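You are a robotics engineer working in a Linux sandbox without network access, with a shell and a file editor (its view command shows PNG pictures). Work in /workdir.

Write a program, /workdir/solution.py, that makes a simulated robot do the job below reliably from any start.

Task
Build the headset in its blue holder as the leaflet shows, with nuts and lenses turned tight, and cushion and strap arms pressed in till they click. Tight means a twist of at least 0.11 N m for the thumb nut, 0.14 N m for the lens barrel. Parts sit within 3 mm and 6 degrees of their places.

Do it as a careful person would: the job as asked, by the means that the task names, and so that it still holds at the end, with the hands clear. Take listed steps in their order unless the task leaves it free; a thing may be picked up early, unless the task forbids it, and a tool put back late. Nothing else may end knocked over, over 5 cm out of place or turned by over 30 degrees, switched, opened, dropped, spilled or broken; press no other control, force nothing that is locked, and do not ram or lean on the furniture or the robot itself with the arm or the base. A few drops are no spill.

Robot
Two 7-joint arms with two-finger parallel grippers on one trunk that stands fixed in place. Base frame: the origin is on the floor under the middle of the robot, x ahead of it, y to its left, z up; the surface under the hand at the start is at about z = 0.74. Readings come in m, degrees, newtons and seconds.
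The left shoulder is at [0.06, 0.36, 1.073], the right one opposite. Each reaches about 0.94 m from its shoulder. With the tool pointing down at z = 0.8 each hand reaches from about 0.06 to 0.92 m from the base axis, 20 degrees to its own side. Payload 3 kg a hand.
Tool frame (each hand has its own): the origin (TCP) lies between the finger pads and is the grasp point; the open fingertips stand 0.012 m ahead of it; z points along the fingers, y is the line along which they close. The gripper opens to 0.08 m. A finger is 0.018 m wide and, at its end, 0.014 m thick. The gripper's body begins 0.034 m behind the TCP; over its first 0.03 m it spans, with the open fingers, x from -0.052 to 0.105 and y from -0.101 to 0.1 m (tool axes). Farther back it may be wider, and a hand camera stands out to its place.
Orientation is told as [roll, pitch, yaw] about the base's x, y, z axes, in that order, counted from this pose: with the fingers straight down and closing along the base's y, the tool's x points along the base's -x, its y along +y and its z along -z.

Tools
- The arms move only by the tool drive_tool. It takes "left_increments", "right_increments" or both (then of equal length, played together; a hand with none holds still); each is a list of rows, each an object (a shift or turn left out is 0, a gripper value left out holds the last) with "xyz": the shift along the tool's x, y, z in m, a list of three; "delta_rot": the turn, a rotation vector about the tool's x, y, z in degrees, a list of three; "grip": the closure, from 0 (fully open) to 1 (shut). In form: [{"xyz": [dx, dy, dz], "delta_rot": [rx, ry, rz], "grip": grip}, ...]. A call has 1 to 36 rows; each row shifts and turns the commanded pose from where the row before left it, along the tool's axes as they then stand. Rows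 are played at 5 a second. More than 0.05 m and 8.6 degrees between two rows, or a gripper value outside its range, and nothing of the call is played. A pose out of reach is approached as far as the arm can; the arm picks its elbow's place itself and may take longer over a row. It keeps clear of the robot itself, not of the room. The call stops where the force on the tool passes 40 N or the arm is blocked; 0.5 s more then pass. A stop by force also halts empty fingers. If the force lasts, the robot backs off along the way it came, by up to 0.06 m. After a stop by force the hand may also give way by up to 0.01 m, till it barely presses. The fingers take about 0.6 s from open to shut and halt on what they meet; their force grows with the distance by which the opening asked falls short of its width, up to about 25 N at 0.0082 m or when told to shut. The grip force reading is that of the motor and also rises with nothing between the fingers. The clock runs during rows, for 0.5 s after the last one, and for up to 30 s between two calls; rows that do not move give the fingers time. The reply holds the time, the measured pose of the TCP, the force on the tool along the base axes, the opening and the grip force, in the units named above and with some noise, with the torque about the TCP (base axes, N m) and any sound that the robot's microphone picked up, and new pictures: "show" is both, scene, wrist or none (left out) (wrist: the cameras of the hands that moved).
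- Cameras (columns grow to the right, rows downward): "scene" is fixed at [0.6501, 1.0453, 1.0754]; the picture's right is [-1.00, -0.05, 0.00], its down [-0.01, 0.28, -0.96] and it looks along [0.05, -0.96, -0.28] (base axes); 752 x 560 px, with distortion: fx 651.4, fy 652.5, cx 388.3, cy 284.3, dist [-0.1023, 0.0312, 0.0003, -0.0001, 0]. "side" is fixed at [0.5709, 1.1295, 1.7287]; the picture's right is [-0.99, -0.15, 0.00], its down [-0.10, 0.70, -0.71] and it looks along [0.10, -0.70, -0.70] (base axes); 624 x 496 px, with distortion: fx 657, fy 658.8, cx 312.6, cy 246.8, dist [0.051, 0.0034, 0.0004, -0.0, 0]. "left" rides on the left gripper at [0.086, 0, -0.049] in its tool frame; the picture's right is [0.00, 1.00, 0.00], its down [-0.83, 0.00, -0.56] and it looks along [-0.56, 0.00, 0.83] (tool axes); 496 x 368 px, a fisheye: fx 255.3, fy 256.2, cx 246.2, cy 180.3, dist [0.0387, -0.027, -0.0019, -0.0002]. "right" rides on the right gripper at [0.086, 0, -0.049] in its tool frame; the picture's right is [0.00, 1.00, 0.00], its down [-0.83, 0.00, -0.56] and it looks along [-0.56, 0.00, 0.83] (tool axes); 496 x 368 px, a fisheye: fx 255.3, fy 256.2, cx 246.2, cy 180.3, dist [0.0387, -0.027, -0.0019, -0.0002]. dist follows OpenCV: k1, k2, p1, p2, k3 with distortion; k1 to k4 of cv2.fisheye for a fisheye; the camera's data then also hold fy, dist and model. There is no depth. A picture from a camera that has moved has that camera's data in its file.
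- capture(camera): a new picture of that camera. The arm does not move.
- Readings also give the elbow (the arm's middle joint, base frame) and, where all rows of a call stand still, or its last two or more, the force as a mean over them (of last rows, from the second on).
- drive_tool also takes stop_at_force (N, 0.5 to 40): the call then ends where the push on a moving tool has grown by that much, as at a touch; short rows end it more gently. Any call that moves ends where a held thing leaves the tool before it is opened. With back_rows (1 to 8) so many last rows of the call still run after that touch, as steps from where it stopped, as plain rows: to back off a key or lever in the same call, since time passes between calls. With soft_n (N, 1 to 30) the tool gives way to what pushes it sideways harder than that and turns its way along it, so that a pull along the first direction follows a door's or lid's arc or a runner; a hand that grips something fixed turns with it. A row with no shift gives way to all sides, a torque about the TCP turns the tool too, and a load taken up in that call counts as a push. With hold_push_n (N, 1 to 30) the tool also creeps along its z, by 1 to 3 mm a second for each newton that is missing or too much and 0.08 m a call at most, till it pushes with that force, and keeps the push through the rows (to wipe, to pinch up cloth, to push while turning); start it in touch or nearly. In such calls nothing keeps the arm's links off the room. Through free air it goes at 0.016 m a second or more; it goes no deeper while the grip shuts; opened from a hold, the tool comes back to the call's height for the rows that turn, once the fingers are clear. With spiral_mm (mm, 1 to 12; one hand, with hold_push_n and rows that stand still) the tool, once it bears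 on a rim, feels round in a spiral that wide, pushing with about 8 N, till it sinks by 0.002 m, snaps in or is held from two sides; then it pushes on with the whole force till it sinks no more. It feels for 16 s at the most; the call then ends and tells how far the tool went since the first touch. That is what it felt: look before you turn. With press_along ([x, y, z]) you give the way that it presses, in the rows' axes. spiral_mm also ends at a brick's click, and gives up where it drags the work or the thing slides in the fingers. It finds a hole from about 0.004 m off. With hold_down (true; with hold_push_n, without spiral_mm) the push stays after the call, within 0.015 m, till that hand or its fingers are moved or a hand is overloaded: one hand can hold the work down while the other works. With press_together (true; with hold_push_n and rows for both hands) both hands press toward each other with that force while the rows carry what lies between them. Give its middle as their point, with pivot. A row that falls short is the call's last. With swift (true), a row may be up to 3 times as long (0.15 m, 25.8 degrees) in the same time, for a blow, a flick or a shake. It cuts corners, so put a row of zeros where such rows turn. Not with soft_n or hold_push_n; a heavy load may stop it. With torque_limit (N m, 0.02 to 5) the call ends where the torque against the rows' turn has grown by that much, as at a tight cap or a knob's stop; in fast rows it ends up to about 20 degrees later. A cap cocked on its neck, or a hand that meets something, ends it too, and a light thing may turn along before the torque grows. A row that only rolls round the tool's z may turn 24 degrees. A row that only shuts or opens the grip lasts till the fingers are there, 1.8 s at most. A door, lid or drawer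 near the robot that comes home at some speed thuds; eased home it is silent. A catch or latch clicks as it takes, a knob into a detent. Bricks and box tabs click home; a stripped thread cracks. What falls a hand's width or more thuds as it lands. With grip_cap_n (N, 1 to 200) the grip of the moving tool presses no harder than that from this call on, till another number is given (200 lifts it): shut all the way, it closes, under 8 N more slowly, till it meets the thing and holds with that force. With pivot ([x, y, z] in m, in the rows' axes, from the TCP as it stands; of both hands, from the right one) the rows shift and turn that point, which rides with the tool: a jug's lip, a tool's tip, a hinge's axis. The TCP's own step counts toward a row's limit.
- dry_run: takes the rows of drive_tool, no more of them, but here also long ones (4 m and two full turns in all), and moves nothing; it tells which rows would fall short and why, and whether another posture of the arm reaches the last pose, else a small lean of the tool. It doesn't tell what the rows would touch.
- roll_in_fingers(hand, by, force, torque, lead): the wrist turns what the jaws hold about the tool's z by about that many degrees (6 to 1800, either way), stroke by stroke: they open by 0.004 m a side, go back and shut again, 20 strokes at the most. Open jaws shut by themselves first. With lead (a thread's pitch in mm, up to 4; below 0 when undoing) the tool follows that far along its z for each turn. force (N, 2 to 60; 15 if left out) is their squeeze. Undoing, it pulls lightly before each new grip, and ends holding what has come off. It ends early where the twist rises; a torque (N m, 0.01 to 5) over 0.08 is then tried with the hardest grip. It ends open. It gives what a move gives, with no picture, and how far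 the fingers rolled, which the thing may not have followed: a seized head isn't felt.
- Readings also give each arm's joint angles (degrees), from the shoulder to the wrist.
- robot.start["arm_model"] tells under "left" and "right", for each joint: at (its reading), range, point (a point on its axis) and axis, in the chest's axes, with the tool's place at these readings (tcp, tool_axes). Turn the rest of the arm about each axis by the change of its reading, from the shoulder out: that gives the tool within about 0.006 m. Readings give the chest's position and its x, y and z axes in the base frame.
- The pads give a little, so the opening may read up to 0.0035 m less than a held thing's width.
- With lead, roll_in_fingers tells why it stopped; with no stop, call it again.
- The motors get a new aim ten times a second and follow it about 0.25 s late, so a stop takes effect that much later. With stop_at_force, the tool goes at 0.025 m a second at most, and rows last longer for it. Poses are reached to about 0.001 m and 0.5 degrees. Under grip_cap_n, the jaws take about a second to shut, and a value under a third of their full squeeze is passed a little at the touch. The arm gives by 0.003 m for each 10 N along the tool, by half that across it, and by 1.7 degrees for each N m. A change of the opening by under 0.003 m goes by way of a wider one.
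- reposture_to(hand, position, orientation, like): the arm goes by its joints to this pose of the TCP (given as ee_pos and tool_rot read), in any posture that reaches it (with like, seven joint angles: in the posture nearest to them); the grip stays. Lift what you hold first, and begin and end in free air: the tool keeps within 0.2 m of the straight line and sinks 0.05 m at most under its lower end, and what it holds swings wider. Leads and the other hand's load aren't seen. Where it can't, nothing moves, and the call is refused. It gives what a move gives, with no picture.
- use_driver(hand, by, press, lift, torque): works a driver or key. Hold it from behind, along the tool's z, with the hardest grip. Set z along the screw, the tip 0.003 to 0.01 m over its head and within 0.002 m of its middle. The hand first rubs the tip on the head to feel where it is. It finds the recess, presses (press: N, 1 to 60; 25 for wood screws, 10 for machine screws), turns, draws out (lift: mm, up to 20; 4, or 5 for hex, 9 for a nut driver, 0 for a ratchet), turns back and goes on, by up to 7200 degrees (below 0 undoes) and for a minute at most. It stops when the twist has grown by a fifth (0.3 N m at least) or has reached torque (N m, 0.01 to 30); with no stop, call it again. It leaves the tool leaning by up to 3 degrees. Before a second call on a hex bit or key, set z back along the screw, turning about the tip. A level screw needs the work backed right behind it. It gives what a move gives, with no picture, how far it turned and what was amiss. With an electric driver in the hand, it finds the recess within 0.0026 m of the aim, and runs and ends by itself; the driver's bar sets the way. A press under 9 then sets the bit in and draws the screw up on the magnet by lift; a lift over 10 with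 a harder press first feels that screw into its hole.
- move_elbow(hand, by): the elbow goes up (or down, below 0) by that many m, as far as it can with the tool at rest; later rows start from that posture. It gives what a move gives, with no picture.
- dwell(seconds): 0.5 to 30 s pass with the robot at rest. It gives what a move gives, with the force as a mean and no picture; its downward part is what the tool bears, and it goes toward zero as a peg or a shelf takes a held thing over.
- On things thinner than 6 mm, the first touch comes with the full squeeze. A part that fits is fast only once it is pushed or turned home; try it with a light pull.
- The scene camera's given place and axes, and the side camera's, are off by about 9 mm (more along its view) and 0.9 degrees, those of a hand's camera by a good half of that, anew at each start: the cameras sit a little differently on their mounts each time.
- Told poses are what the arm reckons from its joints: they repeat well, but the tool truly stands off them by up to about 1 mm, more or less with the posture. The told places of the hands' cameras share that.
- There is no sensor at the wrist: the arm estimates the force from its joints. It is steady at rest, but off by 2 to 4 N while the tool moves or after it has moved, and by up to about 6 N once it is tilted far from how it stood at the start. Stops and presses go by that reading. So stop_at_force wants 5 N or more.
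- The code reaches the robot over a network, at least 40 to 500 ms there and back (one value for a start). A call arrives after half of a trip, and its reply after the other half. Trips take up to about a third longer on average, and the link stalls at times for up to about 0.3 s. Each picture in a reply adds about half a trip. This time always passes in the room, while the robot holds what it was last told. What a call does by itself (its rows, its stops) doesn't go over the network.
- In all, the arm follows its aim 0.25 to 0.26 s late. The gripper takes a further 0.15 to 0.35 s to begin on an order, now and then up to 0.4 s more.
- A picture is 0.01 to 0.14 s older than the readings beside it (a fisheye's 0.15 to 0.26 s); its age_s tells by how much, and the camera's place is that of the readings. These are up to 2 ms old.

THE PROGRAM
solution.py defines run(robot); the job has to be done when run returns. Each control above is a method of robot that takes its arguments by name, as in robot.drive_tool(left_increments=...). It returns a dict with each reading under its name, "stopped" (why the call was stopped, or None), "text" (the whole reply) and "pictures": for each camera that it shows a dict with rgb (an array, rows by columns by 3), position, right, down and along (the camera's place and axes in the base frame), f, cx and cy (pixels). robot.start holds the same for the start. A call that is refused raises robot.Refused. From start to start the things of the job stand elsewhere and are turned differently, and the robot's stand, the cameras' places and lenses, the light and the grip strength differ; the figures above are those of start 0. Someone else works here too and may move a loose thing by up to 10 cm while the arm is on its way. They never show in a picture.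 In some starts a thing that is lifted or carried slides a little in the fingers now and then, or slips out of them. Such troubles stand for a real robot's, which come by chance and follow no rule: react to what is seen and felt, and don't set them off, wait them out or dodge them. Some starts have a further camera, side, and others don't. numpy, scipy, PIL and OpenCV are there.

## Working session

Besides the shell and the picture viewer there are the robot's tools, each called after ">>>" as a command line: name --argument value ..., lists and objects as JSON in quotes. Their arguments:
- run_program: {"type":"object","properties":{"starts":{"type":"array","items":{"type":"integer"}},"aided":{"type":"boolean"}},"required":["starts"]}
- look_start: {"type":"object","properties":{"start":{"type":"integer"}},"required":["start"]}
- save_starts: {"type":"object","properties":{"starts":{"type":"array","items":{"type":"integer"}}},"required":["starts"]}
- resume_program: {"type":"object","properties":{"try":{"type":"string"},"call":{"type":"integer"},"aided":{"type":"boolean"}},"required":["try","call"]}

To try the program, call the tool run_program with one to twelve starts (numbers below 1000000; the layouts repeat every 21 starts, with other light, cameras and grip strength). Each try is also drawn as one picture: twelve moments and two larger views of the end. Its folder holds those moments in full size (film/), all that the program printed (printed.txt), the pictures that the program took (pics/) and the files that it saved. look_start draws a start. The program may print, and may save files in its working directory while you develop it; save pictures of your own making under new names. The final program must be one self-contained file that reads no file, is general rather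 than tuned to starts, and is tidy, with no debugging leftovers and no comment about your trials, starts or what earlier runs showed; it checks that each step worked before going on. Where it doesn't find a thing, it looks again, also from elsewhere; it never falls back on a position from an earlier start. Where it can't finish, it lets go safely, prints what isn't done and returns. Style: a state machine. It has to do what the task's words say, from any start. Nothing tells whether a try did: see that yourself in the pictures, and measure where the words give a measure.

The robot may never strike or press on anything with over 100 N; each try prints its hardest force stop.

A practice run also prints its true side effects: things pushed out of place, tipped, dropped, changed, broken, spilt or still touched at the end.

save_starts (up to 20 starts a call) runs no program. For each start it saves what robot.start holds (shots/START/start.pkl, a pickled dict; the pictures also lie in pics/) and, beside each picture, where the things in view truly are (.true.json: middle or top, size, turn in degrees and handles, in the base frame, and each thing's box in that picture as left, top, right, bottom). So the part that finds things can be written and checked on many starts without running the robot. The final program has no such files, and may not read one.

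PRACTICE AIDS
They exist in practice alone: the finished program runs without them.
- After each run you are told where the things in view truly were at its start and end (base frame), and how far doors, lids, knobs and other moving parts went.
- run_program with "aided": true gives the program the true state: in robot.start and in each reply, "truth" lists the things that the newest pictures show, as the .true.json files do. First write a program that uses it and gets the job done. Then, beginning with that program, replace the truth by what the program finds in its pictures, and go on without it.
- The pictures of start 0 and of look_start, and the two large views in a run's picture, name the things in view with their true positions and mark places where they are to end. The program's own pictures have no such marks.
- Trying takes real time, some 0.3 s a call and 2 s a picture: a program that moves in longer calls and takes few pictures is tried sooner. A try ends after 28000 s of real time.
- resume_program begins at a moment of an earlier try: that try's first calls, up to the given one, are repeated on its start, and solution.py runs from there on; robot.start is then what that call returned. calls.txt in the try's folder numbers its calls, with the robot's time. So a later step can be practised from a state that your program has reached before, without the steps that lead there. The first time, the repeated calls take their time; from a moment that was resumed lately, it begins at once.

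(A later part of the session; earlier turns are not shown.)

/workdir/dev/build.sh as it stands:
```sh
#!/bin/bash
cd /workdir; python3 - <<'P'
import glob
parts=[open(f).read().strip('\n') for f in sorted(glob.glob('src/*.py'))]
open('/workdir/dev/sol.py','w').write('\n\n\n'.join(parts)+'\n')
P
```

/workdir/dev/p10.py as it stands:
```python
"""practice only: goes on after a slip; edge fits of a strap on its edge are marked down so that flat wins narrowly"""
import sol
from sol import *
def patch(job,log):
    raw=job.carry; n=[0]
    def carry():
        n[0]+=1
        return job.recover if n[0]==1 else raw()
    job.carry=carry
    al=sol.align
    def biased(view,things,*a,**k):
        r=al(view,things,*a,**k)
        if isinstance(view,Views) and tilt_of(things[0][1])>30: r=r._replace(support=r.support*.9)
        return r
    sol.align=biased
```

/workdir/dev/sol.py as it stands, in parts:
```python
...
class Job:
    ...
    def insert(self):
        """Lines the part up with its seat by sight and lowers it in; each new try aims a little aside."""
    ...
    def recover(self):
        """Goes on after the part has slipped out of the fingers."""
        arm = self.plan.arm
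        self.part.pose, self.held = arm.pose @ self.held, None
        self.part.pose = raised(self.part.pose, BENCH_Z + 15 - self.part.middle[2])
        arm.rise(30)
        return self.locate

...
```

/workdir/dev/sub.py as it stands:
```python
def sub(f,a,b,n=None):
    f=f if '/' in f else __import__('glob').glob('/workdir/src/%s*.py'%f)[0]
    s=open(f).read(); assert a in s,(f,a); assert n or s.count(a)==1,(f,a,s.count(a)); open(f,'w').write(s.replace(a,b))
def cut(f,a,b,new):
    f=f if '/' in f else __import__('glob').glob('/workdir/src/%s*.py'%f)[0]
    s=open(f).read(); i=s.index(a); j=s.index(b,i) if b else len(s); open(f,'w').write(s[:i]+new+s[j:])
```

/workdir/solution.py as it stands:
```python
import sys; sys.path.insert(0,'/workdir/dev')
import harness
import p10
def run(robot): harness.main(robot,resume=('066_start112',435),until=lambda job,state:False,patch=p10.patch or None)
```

```bash
cd /workdir; cat > /tmp/e.py <<'E'
import sys; sys.path.insert(0,'/workdir/dev')
from sub import *
sub('70','''        """Goes on after the part has slipped out of the fingers."""
''','''        """Goes on after the part has slipped out of the fingers."""
        print(f'The {self.part.kind.name} slipped out of the fingers; looking for it.')
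''')
E
python3 /tmp/e.py; dev/build.sh; awk 'length>120' dev/sol.py; diff dev/sol_065.py dev/sol.py; cp dev/sol.py solution.py; cp dev/sol.py dev/sol_070.py; python3 -c "import solution"; rm -rf __pycache__
```

```text
482c482,484
<     shape.mark(rectangle(49.9, 0, 3.9, 17.9), 10.9, -1)
---
>     slot = rectangle(49.9, 0, 3.9, 17.9)
>     shape.mark(slot, 10.9, -1)
>     shape.mark(slot[::-1], 0, -1, face=UNDER)
630c632,635
<     """A part that isn't fitted yet: where it was last seen, and the grasps that it may be taken with."""
---
>     """A part that isn't fitted yet: where it was last seen, and the grasps that it may be taken with.
> 
>     refuted are the poses in which a hand came for it in vain since it was last held.
>     """
633a639
>         self.refuted = []
1154c1160
< def tumbled_sighting(views, shape, spins, spot, reach, others, seats):
---
> def tumbled_sighting(views, shape, spins, spot, reach, others, seats, refuted):
1158c1164
<     seats may look like its back.
---
>     seats may look like its back. Poses like those that are refuted give way to a close second.
1159a1166,1169
>     def trust(pose):
>         return 0.75 ** sum(math.dist(apply(pose, shape.middle), apply(old, shape.middle)) < 8
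>                            and abs(tilt_of(pose) - tilt_of(old)) < 20 for old in refuted)
> 
1179c1189,1190
<     merit, pose = merits.max(), seen[merits.argmax()].pose
---
>     best = np.argmax(merits * [trust(sight.pose) for sight in seen])
>     merit, pose = merits[best], seen[best].pose
1849c1860
<         return tumbled_sighting(views, kind.shape, kind.spins, spot, reach, others, seats)
---
>         return tumbled_sighting(views, kind.shape, kind.spins, spot, reach, others, seats, self.part.refuted)
1919a1931
>         part.refuted.append(was)
2028a2041
>                 part.refuted.clear()
2273a2287
>         print(f'The {self.part.kind.name} slipped out of the fingers; looking for it.')
```

>>> run_program --starts '[121,122,123,124,125,126,127,128,129,130,131,132]'

```text
start 121: the program ran to its end; ended at 970 s after 435 calls; force stops 0; side effects: none; picture: runs/070_start121/film.png
truly, at the start (base frame, m): main board middle [0.741, 0.399, 0.746], turned -90.0 degrees; flat battery middle [0.873, 0.508, 0.745], turned 179.0 degrees; cooling fan middle [0.606, 0.397, 0.745], turned -67.0 degrees; screen carrier middle [0.941, 0.415, 0.749], turned 180.0 degrees; visor housing middle [0.823, -0.232, 0.757], turned -88.0 degrees; camera module middle [0.564, 0.267, 0.748], turned 96.0 degrees; eye screen middle [0.804, 0.59, 0.745], turned -135.0 degrees; camera module middle [0.59, 0.318, 0.748], turned 97.0 degrees; eye screen middle [0.654, 0.495, 0.745], turned 69.0 degrees; thumb nut middle [0.581, -0.076, 0.748], turned 164.0 degrees; lens barrel middle [0.591, 0.03, 0.751], turned 37.0 degrees; strap arm middle [0.584, 0.148, 0.745], turned 97.0 degrees; thumb nut middle [0.66, 0.025, 0.748], turned 146.0 degrees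; lens barrel middle [0.584, -0.227, 0.751], turned 78.0 degrees; strap arm middle [0.658, 0.113, 0.745], turned -91.0 degrees; face cushion middle [0.699, -0.16, 0.767], turned -94.0 degrees
truly, at the end (base frame, m): main board middle [0.766, 0.149, 0.762], turned -89.0 degrees; flat battery middle [0.766, 0.187, 0.763], turned -89.0 degrees; cooling fan middle [0.767, 0.109, 0.763], turned -89.0 degrees; screen carrier middle [0.766, 0.149, 0.767], turned -89.0 degrees; visor housing middle [0.76, 0.149, 0.779], turned -89.0 degrees; camera module middle [0.726, 0.195, 0.76], turned 1.0 degrees; eye screen middle [0.767, 0.18, 0.778], turned -89.0 degrees; camera module middle [0.727, 0.102, 0.76], turned 0.0 degrees; eye screen middle [0.768, 0.117, 0.778], turned 1.0 degrees; thumb nut middle [0.759, 0.222, 0.796], turned 13.0 degrees; lens barrel middle [0.767, 0.181, 0.797], turned -81.0 degrees; strap arm middle [0.761, 0.05, 0.833], turned 91.0 degrees; thumb nut middle [0.761, 0.076, 0.796], turned 4.0 degrees; lens barrel middle [0.767, 0.117, 0.797], turned -56.0 degrees; strap arm middle [0.759, 0.249, 0.833], turned -87.0 degrees; face cushion middle [0.76, 0.149, 0.818], turned -89.0 degrees
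The headset is built.

start 122: the program ran to its end; ended at 1001 s after 417 calls; force stops 0; side effects: none; picture: runs/070_start122/film.png
truly, at the start (base frame, m): main board middle [0.767, 0.261, 0.746], turned -74.0 degrees; flat battery middle [0.65, 0.471, 0.745], turned 149.0 degrees; cooling fan middle [0.623, 0.234, 0.745], turned 166.0 degrees; screen carrier middle [0.871, 0.288, 0.749], turned -93.0 degrees; visor housing middle [0.831, -0.207, 0.757], turned -85.0 degrees; camera module middle [0.539, 0.311, 0.748], turned -95.0 degrees; eye screen middle [0.67, 0.315, 0.745], turned -2.0 degrees; camera module middle [0.782, 0.407, 0.748], turned -11.0 degrees; eye screen middle [0.668, 0.394, 0.745], turned 70.0 degrees; thumb nut middle [0.675, -0.399, 0.748], turned 139.0 degrees; lens barrel middle [0.642, -0.077, 0.751], turned 85.0 degrees; strap arm middle [0.568, 0.075, 0.745], turned 105.0 degrees; thumb nut middle [0.528, -0.152, 0.748], turned 49.0 degrees; lens barrel middle [0.734, -0.39, 0.751], turned 91.0 degrees; strap arm middle [0.653, 0.05, 0.745], turned -80.0 degrees; face cushion middle [0.655, -0.195, 0.767], turned -169.0 degrees
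truly, at the end (base frame, m): main board middle [0.767, 0.049, 0.762], turned -90.0 degrees; flat battery middle [0.768, 0.089, 0.763], turned 90.0 degrees; cooling fan middle [0.768, 0.01, 0.763], turned -180.0 degrees; screen carrier middle [0.767, 0.049, 0.767], turned -90.0 degrees; visor housing middle [0.761, 0.05, 0.779], turned -90.0 degrees; camera module middle [0.727, 0.096, 0.76], turned 91.0 degrees; eye screen middle [0.769, 0.082, 0.778], turned 0.0 degrees; camera module middle [0.728, 0.003, 0.76], turned 89.0 degrees; eye screen middle [0.769, 0.018, 0.778], turned -90.0 degrees; thumb nut middle [0.761, -0.023, 0.796], turned -179.0 degrees; lens barrel middle [0.768, 0.082, 0.797], turned -35.0 degrees; strap arm middle [0.762, -0.049, 0.833], turned 90.0 degrees; thumb nut middle [0.761, 0.123, 0.796], turned -90.0 degrees; lens barrel middle [0.768, 0.018, 0.797], turned -43.0 degrees; strap arm middle [0.761, 0.15, 0.833], turned -90.0 degrees; face cushion middle [0.761, 0.05, 0.818], turned -90.0 degrees
The headset is built.

start 123: the program ran to its end; ended at 782 s after 309 calls; force stops 0; side effects: none; picture: runs/070_start123/film.png
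truly, at the start (base frame, m): main board middle [0.76, 0.482, 0.746], turned 101.0 degrees; flat battery middle [0.713, 0.289, 0.745], turned 22.0 degrees; cooling fan middle [0.623, 0.553, 0.745], turned 135.0 degrees; screen carrier middle [0.876, 0.446, 0.749], turned -83.0 degrees; visor housing middle [0.839, -0.159, 0.757], turned -88.0 degrees; camera module middle [0.838, 0.266, 0.748], turned 169.0 degrees; eye screen middle [0.859, 0.147, 0.745], turned -146.0 degrees; camera module middle [0.814, 0.324, 0.748], turned -133.0 degrees; eye screen middle [0.626, 0.26, 0.745], turned 41.0 degrees; thumb nut middle [0.772, -0.367, 0.748], turned -41.0 degrees; lens barrel middle [0.654, -0.023, 0.751], turned 53.0 degrees; strap arm middle [0.586, 0.131, 0.745], turned 77.0 degrees; thumb nut middle [0.578, -0.022, 0.748], turned -106.0 degrees; lens barrel middle [0.604, -0.19, 0.751], turned -95.0 degrees; strap arm middle [0.66, 0.139, 0.745], turned -76.0 degrees; face cushion middle [0.71, -0.184, 0.767], turned -85.0 degrees
truly, at the end (base frame, m): main board middle [0.828, 0.267, 0.76], turned 69.0 degrees; flat battery middle [0.813, 0.231, 0.762], turned -111.0 degrees; cooling fan middle [0.841, 0.303, 0.758], turned -21.0 degrees; screen carrier middle [0.828, 0.267, 0.765], turned 69.0 degrees; visor housing middle [0.834, 0.266, 0.776], turned 69.0 degrees; camera module middle [0.882, 0.297, 0.755], turned -21.0 degrees; eye screen middle [0.816, 0.238, 0.777], turned -111.0 degrees; camera module middle [0.849, 0.209, 0.76], turned -21.0 degrees; eye screen middle [0.84, 0.297, 0.773], turned 159.0 degrees; thumb nut middle [0.772, -0.367, 0.748], turned -41.0 degrees; lens barrel middle [0.654, -0.023, 0.751], turned 53.0 degrees;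 strap arm middle [0.586, 0.131, 0.745], turned 77.0 degrees; thumb nut middle [0.807, 0.199, 0.798], turned -92.0 degrees; lens barrel middle [0.604, -0.19, 0.751], turned -95.0 degrees; strap arm middle [0.608, 0.329, 0.745], turned -151.0 degrees; face cushion middle [0.71, -0.184, 0.767], turned -85.0 degrees
Giving up: too many tries to tighten the left thumb nut.
Not fitted: left thumb nut, right thumb nut, left lens barrel, right lens barrel, face cushion, left strap arm, right strap arm.

start 124: the program ran to its end; ended at 977 s after 402 calls; force stops 0; side effects: none; picture: runs/070_start124/film.png
truly, at the start (base frame, m): main board middle [0.757, 0.241, 0.746], turned 95.0 degrees; flat battery middle [0.565, 0.148, 0.745], turned -177.0 degrees; cooling fan middle [0.637, 0.121, 0.745], turned 24.0 degrees; screen carrier middle [0.917, 0.274, 0.749], turned -33.0 degrees; visor housing middle [0.912, -0.446, 0.757], turned -108.0 degrees; camera module middle [0.68, 0.034, 0.748], turned -165.0 degrees; eye screen middle [0.77, 0.096, 0.745], turned -106.0 degrees; camera module middle [0.85, 0.372, 0.748], turned 35.0 degrees; eye screen middle [0.636, 0.204, 0.745], turned 49.0 degrees; thumb nut middle [0.579, -0.157, 0.748], turned -90.0 degrees; lens barrel middle [0.659, -0.454, 0.751], turned 147.0 degrees; strap arm middle [0.574, -0.069, 0.745], turned 84.0 degrees; thumb nut middle [0.6, -0.231, 0.748], turned -72.0 degrees; lens barrel middle [0.64, -0.354, 0.751], turned 105.0 degrees; strap arm middle [0.659, -0.104, 0.745], turned -84.0 degrees; face cushion middle [0.754, -0.269, 0.767], turned -99.0 degrees
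truly, at the end (base frame, m): main board middle [0.766, -0.05, 0.762], turned -90.0 degrees; flat battery middle [0.767, -0.01, 0.763], turned -90.0 degrees; cooling fan middle [0.767, -0.089, 0.763], turned -90.0 degrees; screen carrier middle [0.767, -0.05, 0.767], turned -90.0 degrees; visor housing middle [0.76, -0.05, 0.779], turned -90.0 degrees; camera module middle [0.728, -0.097, 0.76], turned -180.0 degrees; eye screen middle [0.768, -0.081, 0.778], turned -180.0 degrees; camera module middle [0.726, -0.003, 0.76], turned -1.0 degrees; eye screen middle [0.768, -0.018, 0.778], turned 90.0 degrees; thumb nut middle [0.76, 0.023, 0.796], turned -10.0 degrees; lens barrel middle [0.767, -0.018, 0.797], turned -153.0 degrees; strap arm middle [0.76, 0.05, 0.833], turned -90.0 degrees; thumb nut middle [0.761, -0.123, 0.796], turned -11.0 degrees; lens barrel middle [0.768, -0.082, 0.797], turned 151.0 degrees; strap arm middle [0.761, -0.149, 0.833], turned 90.0 degrees; face cushion middle [0.76, -0.05, 0.818], turned -90.0 degrees
The headset is built.

start 125: the program ran to its end; ended at 1050 s after 415 calls; force stops 0; side effects: none; picture: runs/070_start125/film.png
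truly, at the start (base frame, m): main board middle [0.705, 0.314, 0.746], turned -171.0 degrees; flat battery middle [0.877, 0.081, 0.745], turned 22.0 degrees; cooling fan middle [0.836, 0.473, 0.745], turned -46.0 degrees; screen carrier middle [0.858, 0.231, 0.749], turned 75.0 degrees; visor housing middle [0.865, -0.278, 0.757], turned -64.0 degrees; camera module middle [0.615, 0.077, 0.748], turned 78.0 degrees; eye screen middle [0.562, 0.455, 0.745], turned 68.0 degrees; camera module middle [0.552, 0.311, 0.748], turned 137.0 degrees; eye screen middle [0.678, 0.179, 0.745], turned 162.0 degrees; thumb nut middle [0.648, -0.118, 0.748], turned 17.0 degrees; lens barrel middle [0.59, -0.398, 0.751], turned -23.0 degrees; strap arm middle [0.551, 0.034, 0.745], turned 87.0 degrees; thumb nut middle [0.71, -0.138, 0.748], turned -106.0 degrees; lens barrel middle [0.566, -0.161, 0.751], turned 148.0 degrees; strap arm middle [0.617, -0.031, 0.745], turned -108.0 degrees; face cushion middle [0.695, -0.301, 0.767], turned -93.0 degrees
truly, at the end (base frame, m): main board middle [0.766, 0.001, 0.762], turned -89.0 degrees; flat battery middle [0.766, 0.04, 0.763], turned -89.0 degrees; cooling fan middle [0.767, -0.038, 0.763], turned -180.0 degrees; screen carrier middle [0.766, 0.001, 0.767], turned -89.0 degrees; visor housing middle [0.761, 0.0, 0.779], turned -89.0 degrees; camera module middle [0.727, -0.047, 0.76], turned 91.0 degrees; eye screen middle [0.768, -0.03, 0.778], turned 1.0 degrees; camera module middle [0.726, 0.047, 0.76], turned 1.0 degrees; eye screen middle [0.767, 0.033, 0.778], turned 91.0 degrees; thumb nut middle [0.759, 0.074, 0.796], turned -159.0 degrees; lens barrel middle [0.768, -0.032, 0.797], turned 15.0 degrees; strap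 arm middle [0.762, -0.099, 0.833], turned 92.0 degrees; thumb nut middle [0.761, -0.072, 0.796], turned -135.0 degrees; lens barrel middle [0.767, 0.032, 0.797], turned 30.0 degrees; strap arm middle [0.759, 0.1, 0.833], turned -90.0 degrees; face cushion middle [0.761, 0.0, 0.818], turned -89.0 degrees
The battery slipped out of the fingers; looking for it.
The headset is built.

start 126: the program ran to its end; ended at 1214 s after 457 calls; force stops 1, the hardest at 40 N; side effects: none; picture: runs/070_start126/film.png
truly, at the start (base frame, m): main board middle [0.671, 0.337, 0.746], turned -103.0 degrees; flat battery middle [0.632, 0.207, 0.745], turned -32.0 degrees; cooling fan middle [0.72, 0.484, 0.745], turned -41.0 degrees; screen carrier middle [0.821, 0.398, 0.749], turned -97.0 degrees; visor housing middle [0.836, -0.136, 0.757], turned -90.0 degrees; camera module middle [0.576, 0.368, 0.748], turned -146.0 degrees; eye screen middle [0.867, 0.177, 0.745], turned 85.0 degrees; camera module middle [0.529, 0.146, 0.748], turned 84.0 degrees; eye screen middle [0.804, 0.543, 0.745], turned 172.0 degrees; thumb nut middle [0.613, -0.008, 0.748], turned 79.0 degrees; lens barrel middle [0.573, -0.287, 0.751], turned 104.0 degrees; strap arm middle [0.569, 0.094, 0.745], turned 93.0 degrees; thumb nut middle [0.835, 0.025, 0.749], turned -104.0 degrees; lens barrel middle [0.748, -0.367, 0.751], turned -144.0 degrees; strap arm middle [0.67, 0.033, 0.745], turned -85.0 degrees; face cushion middle [0.7, -0.175, 0.767], turned -92.0 degrees
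truly, at the end (base frame, m): main board middle [0.767, 0.099, 0.762], turned -90.0 degrees; flat battery middle [0.767, 0.139, 0.763], turned -90.0 degrees; cooling fan middle [0.766, 0.061, 0.763], turned -180.0 degrees; screen carrier middle [0.767, 0.099, 0.767], turned -90.0 degrees; visor housing middle [0.76, 0.101, 0.779], turned -90.0 degrees; camera module middle [0.727, 0.146, 0.76], turned 0.0 degrees; eye screen middle [0.767, 0.068, 0.778], turned 0.0 degrees; camera module middle [0.727, 0.052, 0.76], turned -90.0 degrees; eye screen middle [0.767, 0.131, 0.778], turned -180.0 degrees; thumb nut middle [0.76, 0.173, 0.796], turned -63.0 degrees; lens barrel middle [0.767, 0.133, 0.797], turned -16.0 degrees; strap arm middle [0.759, 0.2, 0.833], turned -89.0 degrees; thumb nut middle [0.761, 0.027, 0.796], turned 116.0 degrees; strap arm middle [0.761, 0.001, 0.833], turned 90.0 degrees; face cushion middle [0.76, 0.101, 0.818], turned -89.0 degrees
The screen carrier slipped out of the fingers; looking for it.
The headset is built.

start 127: the program ran to its end; ended at 1159 s after 472 calls; force stops 0; side effects: none; picture: runs/070_start127/film.png
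truly, at the start (base frame, m): main board middle [0.717, 0.372, 0.746], turned -66.0 degrees; flat battery middle [0.565, 0.305, 0.745], turned 118.0 degrees; cooling fan middle [0.622, 0.211, 0.745], turned -137.0 degrees; screen carrier middle [0.92, 0.334, 0.749], turned -49.0 degrees; visor housing middle [0.901, -0.353, 0.757], turned -21.0 degrees; camera module middle [0.64, 0.082, 0.748], turned -16.0 degrees; eye screen middle [0.697, 0.147, 0.745], turned -150.0 degrees; camera module middle [0.551, 0.122, 0.748], turned 113.0 degrees; eye screen middle [0.606, 0.437, 0.745], turned -121.0 degrees; thumb nut middle [0.58, -0.139, 0.748], turned -136.0 degrees; lens barrel middle [0.641, -0.179, 0.751], turned -176.0 degrees; strap arm middle [0.572, 0.028, 0.745], turned 66.0 degrees; thumb nut middle [0.55, -0.327, 0.748], turned -102.0 degrees; lens barrel middle [0.559, -0.474, 0.751], turned 34.0 degrees; strap arm middle [0.671, -0.013, 0.745], turned -87.0 degrees; face cushion middle [0.692, -0.369, 0.767], turned -79.0 degrees
truly, at the end (base frame, m): main board middle [0.766, -0.002, 0.762], turned -89.0 degrees; flat battery middle [0.766, 0.037, 0.763], turned 91.0 degrees; cooling fan middle [0.766, -0.04, 0.763], turned -90.0 degrees; screen carrier middle [0.766, -0.002, 0.767], turned -89.0 degrees; visor housing middle [0.76, -0.001, 0.779], turned -89.0 degrees; camera module middle [0.727, -0.049, 0.76], turned 1.0 degrees; eye screen middle [0.767, -0.033, 0.778], turned 91.0 degrees; camera module middle [0.726, 0.045, 0.76], turned 92.0 degrees; eye screen middle [0.766, 0.03, 0.778], turned -179.0 degrees; thumb nut middle [0.759, 0.072, 0.796], turned 101.0 degrees; lens barrel middle [0.766, 0.031, 0.797], turned 66.0 degrees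; strap arm middle [0.759, 0.098, 0.833], turned -90.0 degrees; thumb nut middle [0.761, -0.074, 0.796], turned -55.0 degrees; lens barrel middle [0.767, -0.033, 0.797], turned 61.0 degrees; strap arm middle [0.761, -0.101, 0.833], turned 91.0 degrees; face cushion middle [0.76, -0.001, 0.818], turned -89.0 degrees
The battery slipped out of the fingers; looking for it.
The lens barrel slipped out of the fingers; looking for it.
The headset is built.

start 128: the program ran to its end; ended at 962 s after 396 calls; force stops 0; side effects: none; picture: runs/070_start128/film.png
truly, at the start (base frame, m): main board middle [0.717, 0.26, 0.746], turned -92.0 degrees; flat battery middle [0.636, 0.457, 0.745], turned -57.0 degrees; cooling fan middle [0.566, 0.174, 0.745], turned 139.0 degrees; screen carrier middle [0.878, 0.144, 0.749], turned -92.0 degrees; visor housing middle [0.916, -0.302, 0.757], turned -148.0 degrees; camera module middle [0.574, 0.237, 0.748], turned 151.0 degrees; eye screen middle [0.629, 0.345, 0.745], turned -153.0 degrees; camera module middle [0.615, 0.243, 0.748], turned 157.0 degrees; eye screen middle [0.915, 0.343, 0.745], turned 8.0 degrees; thumb nut middle [0.571, -0.094, 0.748], turned 97.0 degrees; lens barrel middle [0.556, -0.17, 0.751], turned -23.0 degrees; strap arm middle [0.558, 0.037, 0.745], turned 94.0 degrees; thumb nut middle [0.568, -0.295, 0.748], turned -117.0 degrees; lens barrel middle [0.662, -0.058, 0.751], turned -45.0 degrees; strap arm middle [0.66, 0.104, 0.745], turned -93.0 degrees; face cushion middle [0.668, -0.216, 0.767], turned -99.0 degrees
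truly, at the end (base frame, m): main board middle [0.766, 0.05, 0.762], turned -90.0 degrees; flat battery middle [0.765, 0.089, 0.763], turned -90.0 degrees; cooling fan middle [0.766, 0.01, 0.763], turned -180.0 degrees; screen carrier middle [0.765, 0.05, 0.767], turned -90.0 degrees; visor housing middle [0.76, 0.05, 0.779], turned -90.0 degrees; camera module middle [0.726, 0.003, 0.76], turned 1.0 degrees; eye screen middle [0.766, 0.081, 0.778], turned -180.0 degrees; camera module middle [0.726, 0.097, 0.76], turned 1.0 degrees; eye screen middle [0.766, 0.019, 0.778], turned -90.0 degrees; thumb nut middle [0.759, 0.123, 0.796], turned 35.0 degrees; lens barrel middle [0.767, 0.082, 0.797], turned -143.0 degrees; strap arm middle [0.759, 0.149, 0.833], turned -90.0 degrees; thumb nut middle [0.76, -0.023, 0.796], turned -69.0 degrees; lens barrel middle [0.767, 0.018, 0.797], turned 151.0 degrees; strap arm middle [0.76, -0.05, 0.833], turned 91.0 degrees; face cushion middle [0.76, 0.05, 0.818], turned -90.0 degrees
The headset is built.

start 129: the program ran to its end; ended at 1605 s after 447 calls; force stops 6, the hardest at 40 N; side effects: none; picture: runs/070_start129/film.png
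truly, at the start (base frame, m): main board middle [0.76, 0.235, 0.746], turned -107.0 degrees; flat battery middle [0.625, 0.071, 0.745], turned -50.0 degrees; cooling fan middle [0.605, 0.178, 0.745], turned -91.0 degrees; screen carrier middle [0.879, 0.068, 0.749], turned 91.0 degrees; visor housing middle [0.862, -0.34, 0.757], turned -91.0 degrees; camera module middle [0.673, 0.253, 0.748], turned 91.0 degrees; eye screen middle [0.59, 0.324, 0.745], turned 97.0 degrees; camera module middle [0.643, 0.322, 0.748], turned -156.0 degrees; eye screen middle [0.897, 0.267, 0.745], turned -108.0 degrees; thumb nut middle [0.771, -0.454, 0.748], turned -144.0 degrees; lens barrel middle [0.593, -0.189, 0.751], turned 76.0 degrees; strap arm middle [0.573, -0.081, 0.745], turned 79.0 degrees; thumb nut middle [0.627, -0.562, 0.748], turned -114.0 degrees; lens barrel middle [0.723, -0.513, 0.751], turned 66.0 degrees; strap arm middle [0.655, -0.061, 0.745], turned -97.0 degrees; face cushion middle [0.7, -0.284, 0.767], turned -95.0 degrees
truly, at the end (base frame, m): main board middle [0.767, -0.052, 0.762], turned -90.0 degrees; flat battery middle [0.768, -0.012, 0.763], turned -90.0 degrees; cooling fan middle [0.768, -0.09, 0.763], turned 180.0 degrees; screen carrier middle [0.918, -0.01, 0.764], turned 93.0 degrees; visor housing middle [0.862, -0.34, 0.757], turned -91.0 degrees; camera module middle [0.728, -0.099, 0.76], turned 90.0 degrees; eye screen middle [0.59, 0.324, 0.745], turned 97.0 degrees; camera module middle [0.728, -0.005, 0.76], turned 180.0 degrees; eye screen middle [0.897, 0.267, 0.745], turned -108.0 degrees; thumb nut middle [0.771, -0.454, 0.748], turned -144.0 degrees; lens barrel middle [0.593, -0.189, 0.751], turned 76.0 degrees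; strap arm middle [0.573, -0.081, 0.745], turned 79.0 degrees; thumb nut middle [0.627, -0.562, 0.748], turned -114.0 degrees; lens barrel middle [0.723, -0.513, 0.751], turned 66.0 degrees; strap arm middle [0.59, -0.329, 0.745], turned -89.0 degrees; face cushion middle [0.7, -0.284, 0.767], turned -95.0 degrees
Giving up: too many tries to find the screen carrier.
Not fitted: screen carrier, left eye screen, right eye screen, visor housing, left thumb nut, right thumb nut, left lens barrel, right lens barrel, face cushion, left strap arm, right strap arm.

start 130: the program ran to its end; ended at 511 s after 204 calls; force stops 0; side effects: none; picture: runs/070_start130/film.png
truly, at the start (base frame, m): main board middle [0.757, 0.182, 0.746], turned 93.0 degrees; flat battery middle [0.676, 0.107, 0.745], turned -143.0 degrees; cooling fan middle [0.624, 0.195, 0.745], turned 46.0 degrees; screen carrier middle [0.856, 0.316, 0.749], turned -97.0 degrees; visor housing middle [0.889, -0.386, 0.757], turned -96.0 degrees; camera module middle [0.636, 0.254, 0.748], turned 64.0 degrees; eye screen middle [0.856, 0.037, 0.745], turned 83.0 degrees; camera module middle [0.578, 0.053, 0.748], turned 119.0 degrees; eye screen middle [0.846, 0.19, 0.745], turned -170.0 degrees; thumb nut middle [0.569, -0.178, 0.748], turned 58.0 degrees; lens barrel middle [0.636, -0.174, 0.751], turned -78.0 degrees; strap arm middle [0.577, -0.046, 0.745], turned 96.0 degrees; thumb nut middle [0.614, -0.476, 0.748], turned -20.0 degrees; lens barrel middle [0.537, -0.48, 0.751], turned 162.0 degrees; strap arm middle [0.653, -0.05, 0.745], turned -75.0 degrees; face cushion middle [0.71, -0.329, 0.767], turned -90.0 degrees
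truly, at the end (base frame, m): main board middle [0.766, -0.05, 0.762], turned -90.0 degrees; flat battery middle [0.765, -0.011, 0.763], turned 90.0 degrees; cooling fan middle [0.766, -0.089, 0.763], turned 91.0 degrees; screen carrier middle [0.766, -0.051, 0.767], turned -90.0 degrees; visor housing middle [0.889, -0.386, 0.757], turned -96.0 degrees; camera module middle [0.726, -0.004, 0.76], turned -90.0 degrees; eye screen middle [0.905, 0.023, 0.745], turned 82.0 degrees; camera module middle [0.726, -0.098, 0.76], turned 90.0 degrees; eye screen middle [0.767, -0.02, 0.778], turned 91.0 degrees; thumb nut middle [0.569, -0.178, 0.748], turned 58.0 degrees; lens barrel middle [0.636, -0.174, 0.751], turned -78.0 degrees; strap arm middle [0.577, -0.046, 0.745], turned 96.0 degrees; thumb nut middle [0.614, -0.476, 0.748], turned -20.0 degrees; lens barrel middle [0.537, -0.48, 0.751], turned 162.0 degrees; strap arm middle [0.59, -0.291, 0.745], turned -89.0 degrees; face cushion middle [0.71, -0.329, 0.767], turned -90.0 degrees
Giving up: too many tries to take the right eye screen.
Not fitted: right eye screen, visor housing, left thumb nut, right thumb nut, left lens barrel, right lens barrel, face cushion, left strap arm, right strap arm.

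start 131: the program ran to its end; ended at 987 s after 430 calls; force stops 0; side effects: none; picture: runs/070_start131/film.png
truly, at the start (base frame, m): main board middle [0.792, 0.453, 0.746], turned 154.0 degrees; flat battery middle [0.647, 0.131, 0.745], turned -57.0 degrees; cooling fan middle [0.7, 0.288, 0.745], turned 75.0 degrees; screen carrier middle [0.823, 0.218, 0.749], turned -84.0 degrees; visor housing middle [0.848, -0.279, 0.757], turned -86.0 degrees; camera module middle [0.581, -0.025, 0.748], turned 126.0 degrees; eye screen middle [0.583, 0.456, 0.745], turned 6.0 degrees; camera module middle [0.603, 0.253, 0.748], turned -8.0 degrees; eye screen middle [0.926, 0.264, 0.745], turned -59.0 degrees; thumb nut middle [0.836, -0.14, 0.748], turned -37.0 degrees; lens barrel middle [0.584, -0.13, 0.751], turned -61.0 degrees; strap arm middle [0.579, 0.095, 0.745], turned 99.0 degrees; thumb nut middle [0.678, -0.453, 0.748], turned -76.0 degrees; lens barrel middle [0.581, -0.288, 0.751], turned -120.0 degrees; strap arm middle [0.665, 0.005, 0.745], turned -109.0 degrees; face cushion middle [0.703, -0.252, 0.767], turned -78.0 degrees
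truly, at the end (base frame, m): main board middle [0.766, 0.0, 0.762], turned -89.0 degrees; flat battery middle [0.765, 0.039, 0.763], turned -89.0 degrees; cooling fan middle [0.767, -0.04, 0.763], turned -89.0 degrees; screen carrier middle [0.766, 0.0, 0.767], turned -89.0 degrees; visor housing middle [0.76, 0.0, 0.779], turned -89.0 degrees; camera module middle [0.725, 0.047, 0.76], turned 91.0 degrees; eye screen middle [0.767, 0.031, 0.778], turned 1.0 degrees; camera module middle [0.727, -0.047, 0.76], turned -179.0 degrees; eye screen middle [0.768, -0.032, 0.778], turned -179.0 degrees; thumb nut middle [0.761, -0.073, 0.796], turned -29.0 degrees; lens barrel middle [0.766, 0.032, 0.797], turned -178.0 degrees; strap arm middle [0.759, 0.1, 0.833], turned -89.0 degrees; thumb nut middle [0.759, 0.073, 0.796], turned 150.0 degrees; lens barrel middle [0.767, -0.032, 0.797], turned -75.0 degrees; strap arm middle [0.761, -0.099, 0.833], turned 91.0 degrees; face cushion middle [0.76, 0.0, 0.818], turned -89.0 degrees
The headset is built.

start 132: the program ran to its end; ended at 949 s after 402 calls; force stops 0; side effects: none; picture: runs/070_start132/film.png
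truly, at the start (base frame, m): main board middle [0.751, 0.325, 0.746], turned -87.0 degrees; flat battery middle [0.738, 0.502, 0.745], turned 138.0 degrees; cooling fan middle [0.605, 0.411, 0.745], turned 136.0 degrees; screen carrier middle [0.841, 0.29, 0.749], turned -80.0 degrees; visor housing middle [0.837, -0.297, 0.757], turned -101.0 degrees; camera module middle [0.655, 0.231, 0.748], turned 157.0 degrees; eye screen middle [0.59, 0.328, 0.745], turned 7.0 degrees; camera module middle [0.853, 0.425, 0.748], turned -45.0 degrees; eye screen middle [0.583, 0.172, 0.745], turned 152.0 degrees; thumb nut middle [0.585, -0.382, 0.748], turned -146.0 degrees; lens barrel middle [0.642, -0.099, 0.751], turned -100.0 degrees; strap arm middle [0.586, 0.039, 0.745], turned 87.0 degrees; thumb nut middle [0.557, -0.283, 0.748], turned -123.0 degrees; lens barrel middle [0.567, -0.226, 0.751], turned -94.0 degrees; strap arm middle [0.646, 0.098, 0.745], turned -89.0 degrees; face cushion middle [0.69, -0.241, 0.767], turned -85.0 degrees
truly, at the end (base frame, m): main board middle [0.766, 0.05, 0.762], turned -89.0 degrees; flat battery middle [0.766, 0.088, 0.763], turned 91.0 degrees; cooling fan middle [0.767, 0.011, 0.763], turned 90.0 degrees; screen carrier middle [0.767, 0.05, 0.767], turned -89.0 degrees; visor housing middle [0.76, 0.051, 0.779], turned -89.0 degrees; camera module middle [0.727, 0.002, 0.76], turned 1.0 degrees; eye screen middle [0.767, 0.081, 0.778], turned 1.0 degrees; camera module middle [0.725, 0.096, 0.76], turned -89.0 degrees; eye screen middle [0.768, 0.018, 0.778], turned 1.0 degrees; thumb nut middle [0.761, -0.023, 0.796], turned 105.0 degrees; lens barrel middle [0.766, 0.083, 0.797], turned -23.0 degrees; strap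 arm middle [0.758, 0.15, 0.833], turned -89.0 degrees; thumb nut middle [0.759, 0.123, 0.796], turned 96.0 degrees; lens barrel middle [0.767, 0.019, 0.797], turned 132.0 degrees; strap arm middle [0.761, -0.049, 0.833], turned 91.0 degrees; face cushion middle [0.76, 0.051, 0.818], turned -89.0 degrees
The headset is built.
```

```bash
cd /workdir; ls; ls runs 2>/dev/null | tail -5; ls -d */ | head -30; wc -l src/*.py
```

```text
dev
pics
runs
shots
solution.py
src
src_031
src_035
src_039
src_063
src_065
start0
v
070_start128
070_start129
070_start130
070_start131
070_start132
dev/
pics/
runs/
shots/
src/
src_031/
src_035/
src_039/
src_063/
src_065/
start0/
v/
    19 src/00_head.py
    92 src/10_geometry.py
   175 src/20_shape.py
   227 src/30_models.py
   238 src/35_parts.py
   432 src/40_vision.py
   226 src/50_arm.py
   238 src/60_planning.py
   664 src/70_job.py
  2311 total
```

```bash
cd /workdir; for s in 123 129 130 126; do echo == $s; ls runs/070_start$s; cat runs/070_start$s/printed.txt; done
```

```text
== 123
calls.txt
film
film.png
pics
printed.txt
solution.py
Giving up: too many tries to tighten the left thumb nut.
Not fitted: left thumb nut, right thumb nut, left lens barrel, right lens barrel, face cushion, left strap arm, right strap arm.
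== 129
calls.txt
film
film.png
pics
printed.txt
solution.py
Giving up: too many tries to find the screen carrier.
Not fitted: screen carrier, left eye screen, right eye screen, visor housing, left thumb nut, right thumb nut, left lens barrel, right lens barrel, face cushion, left strap arm, right strap arm.
== 130
calls.txt
film
film.png
pics
printed.txt
solution.py
Giving up: too many tries to take the right eye screen.
Not fitted: right eye screen, visor housing, left thumb nut, right thumb nut, left lens barrel, right lens barrel, face cushion, left strap arm, right strap arm.
== 126
calls.txt
film
film.png
pics
printed.txt
solution.py
The screen carrier slipped out of the fingers; looking for it.
The headset is built.
```

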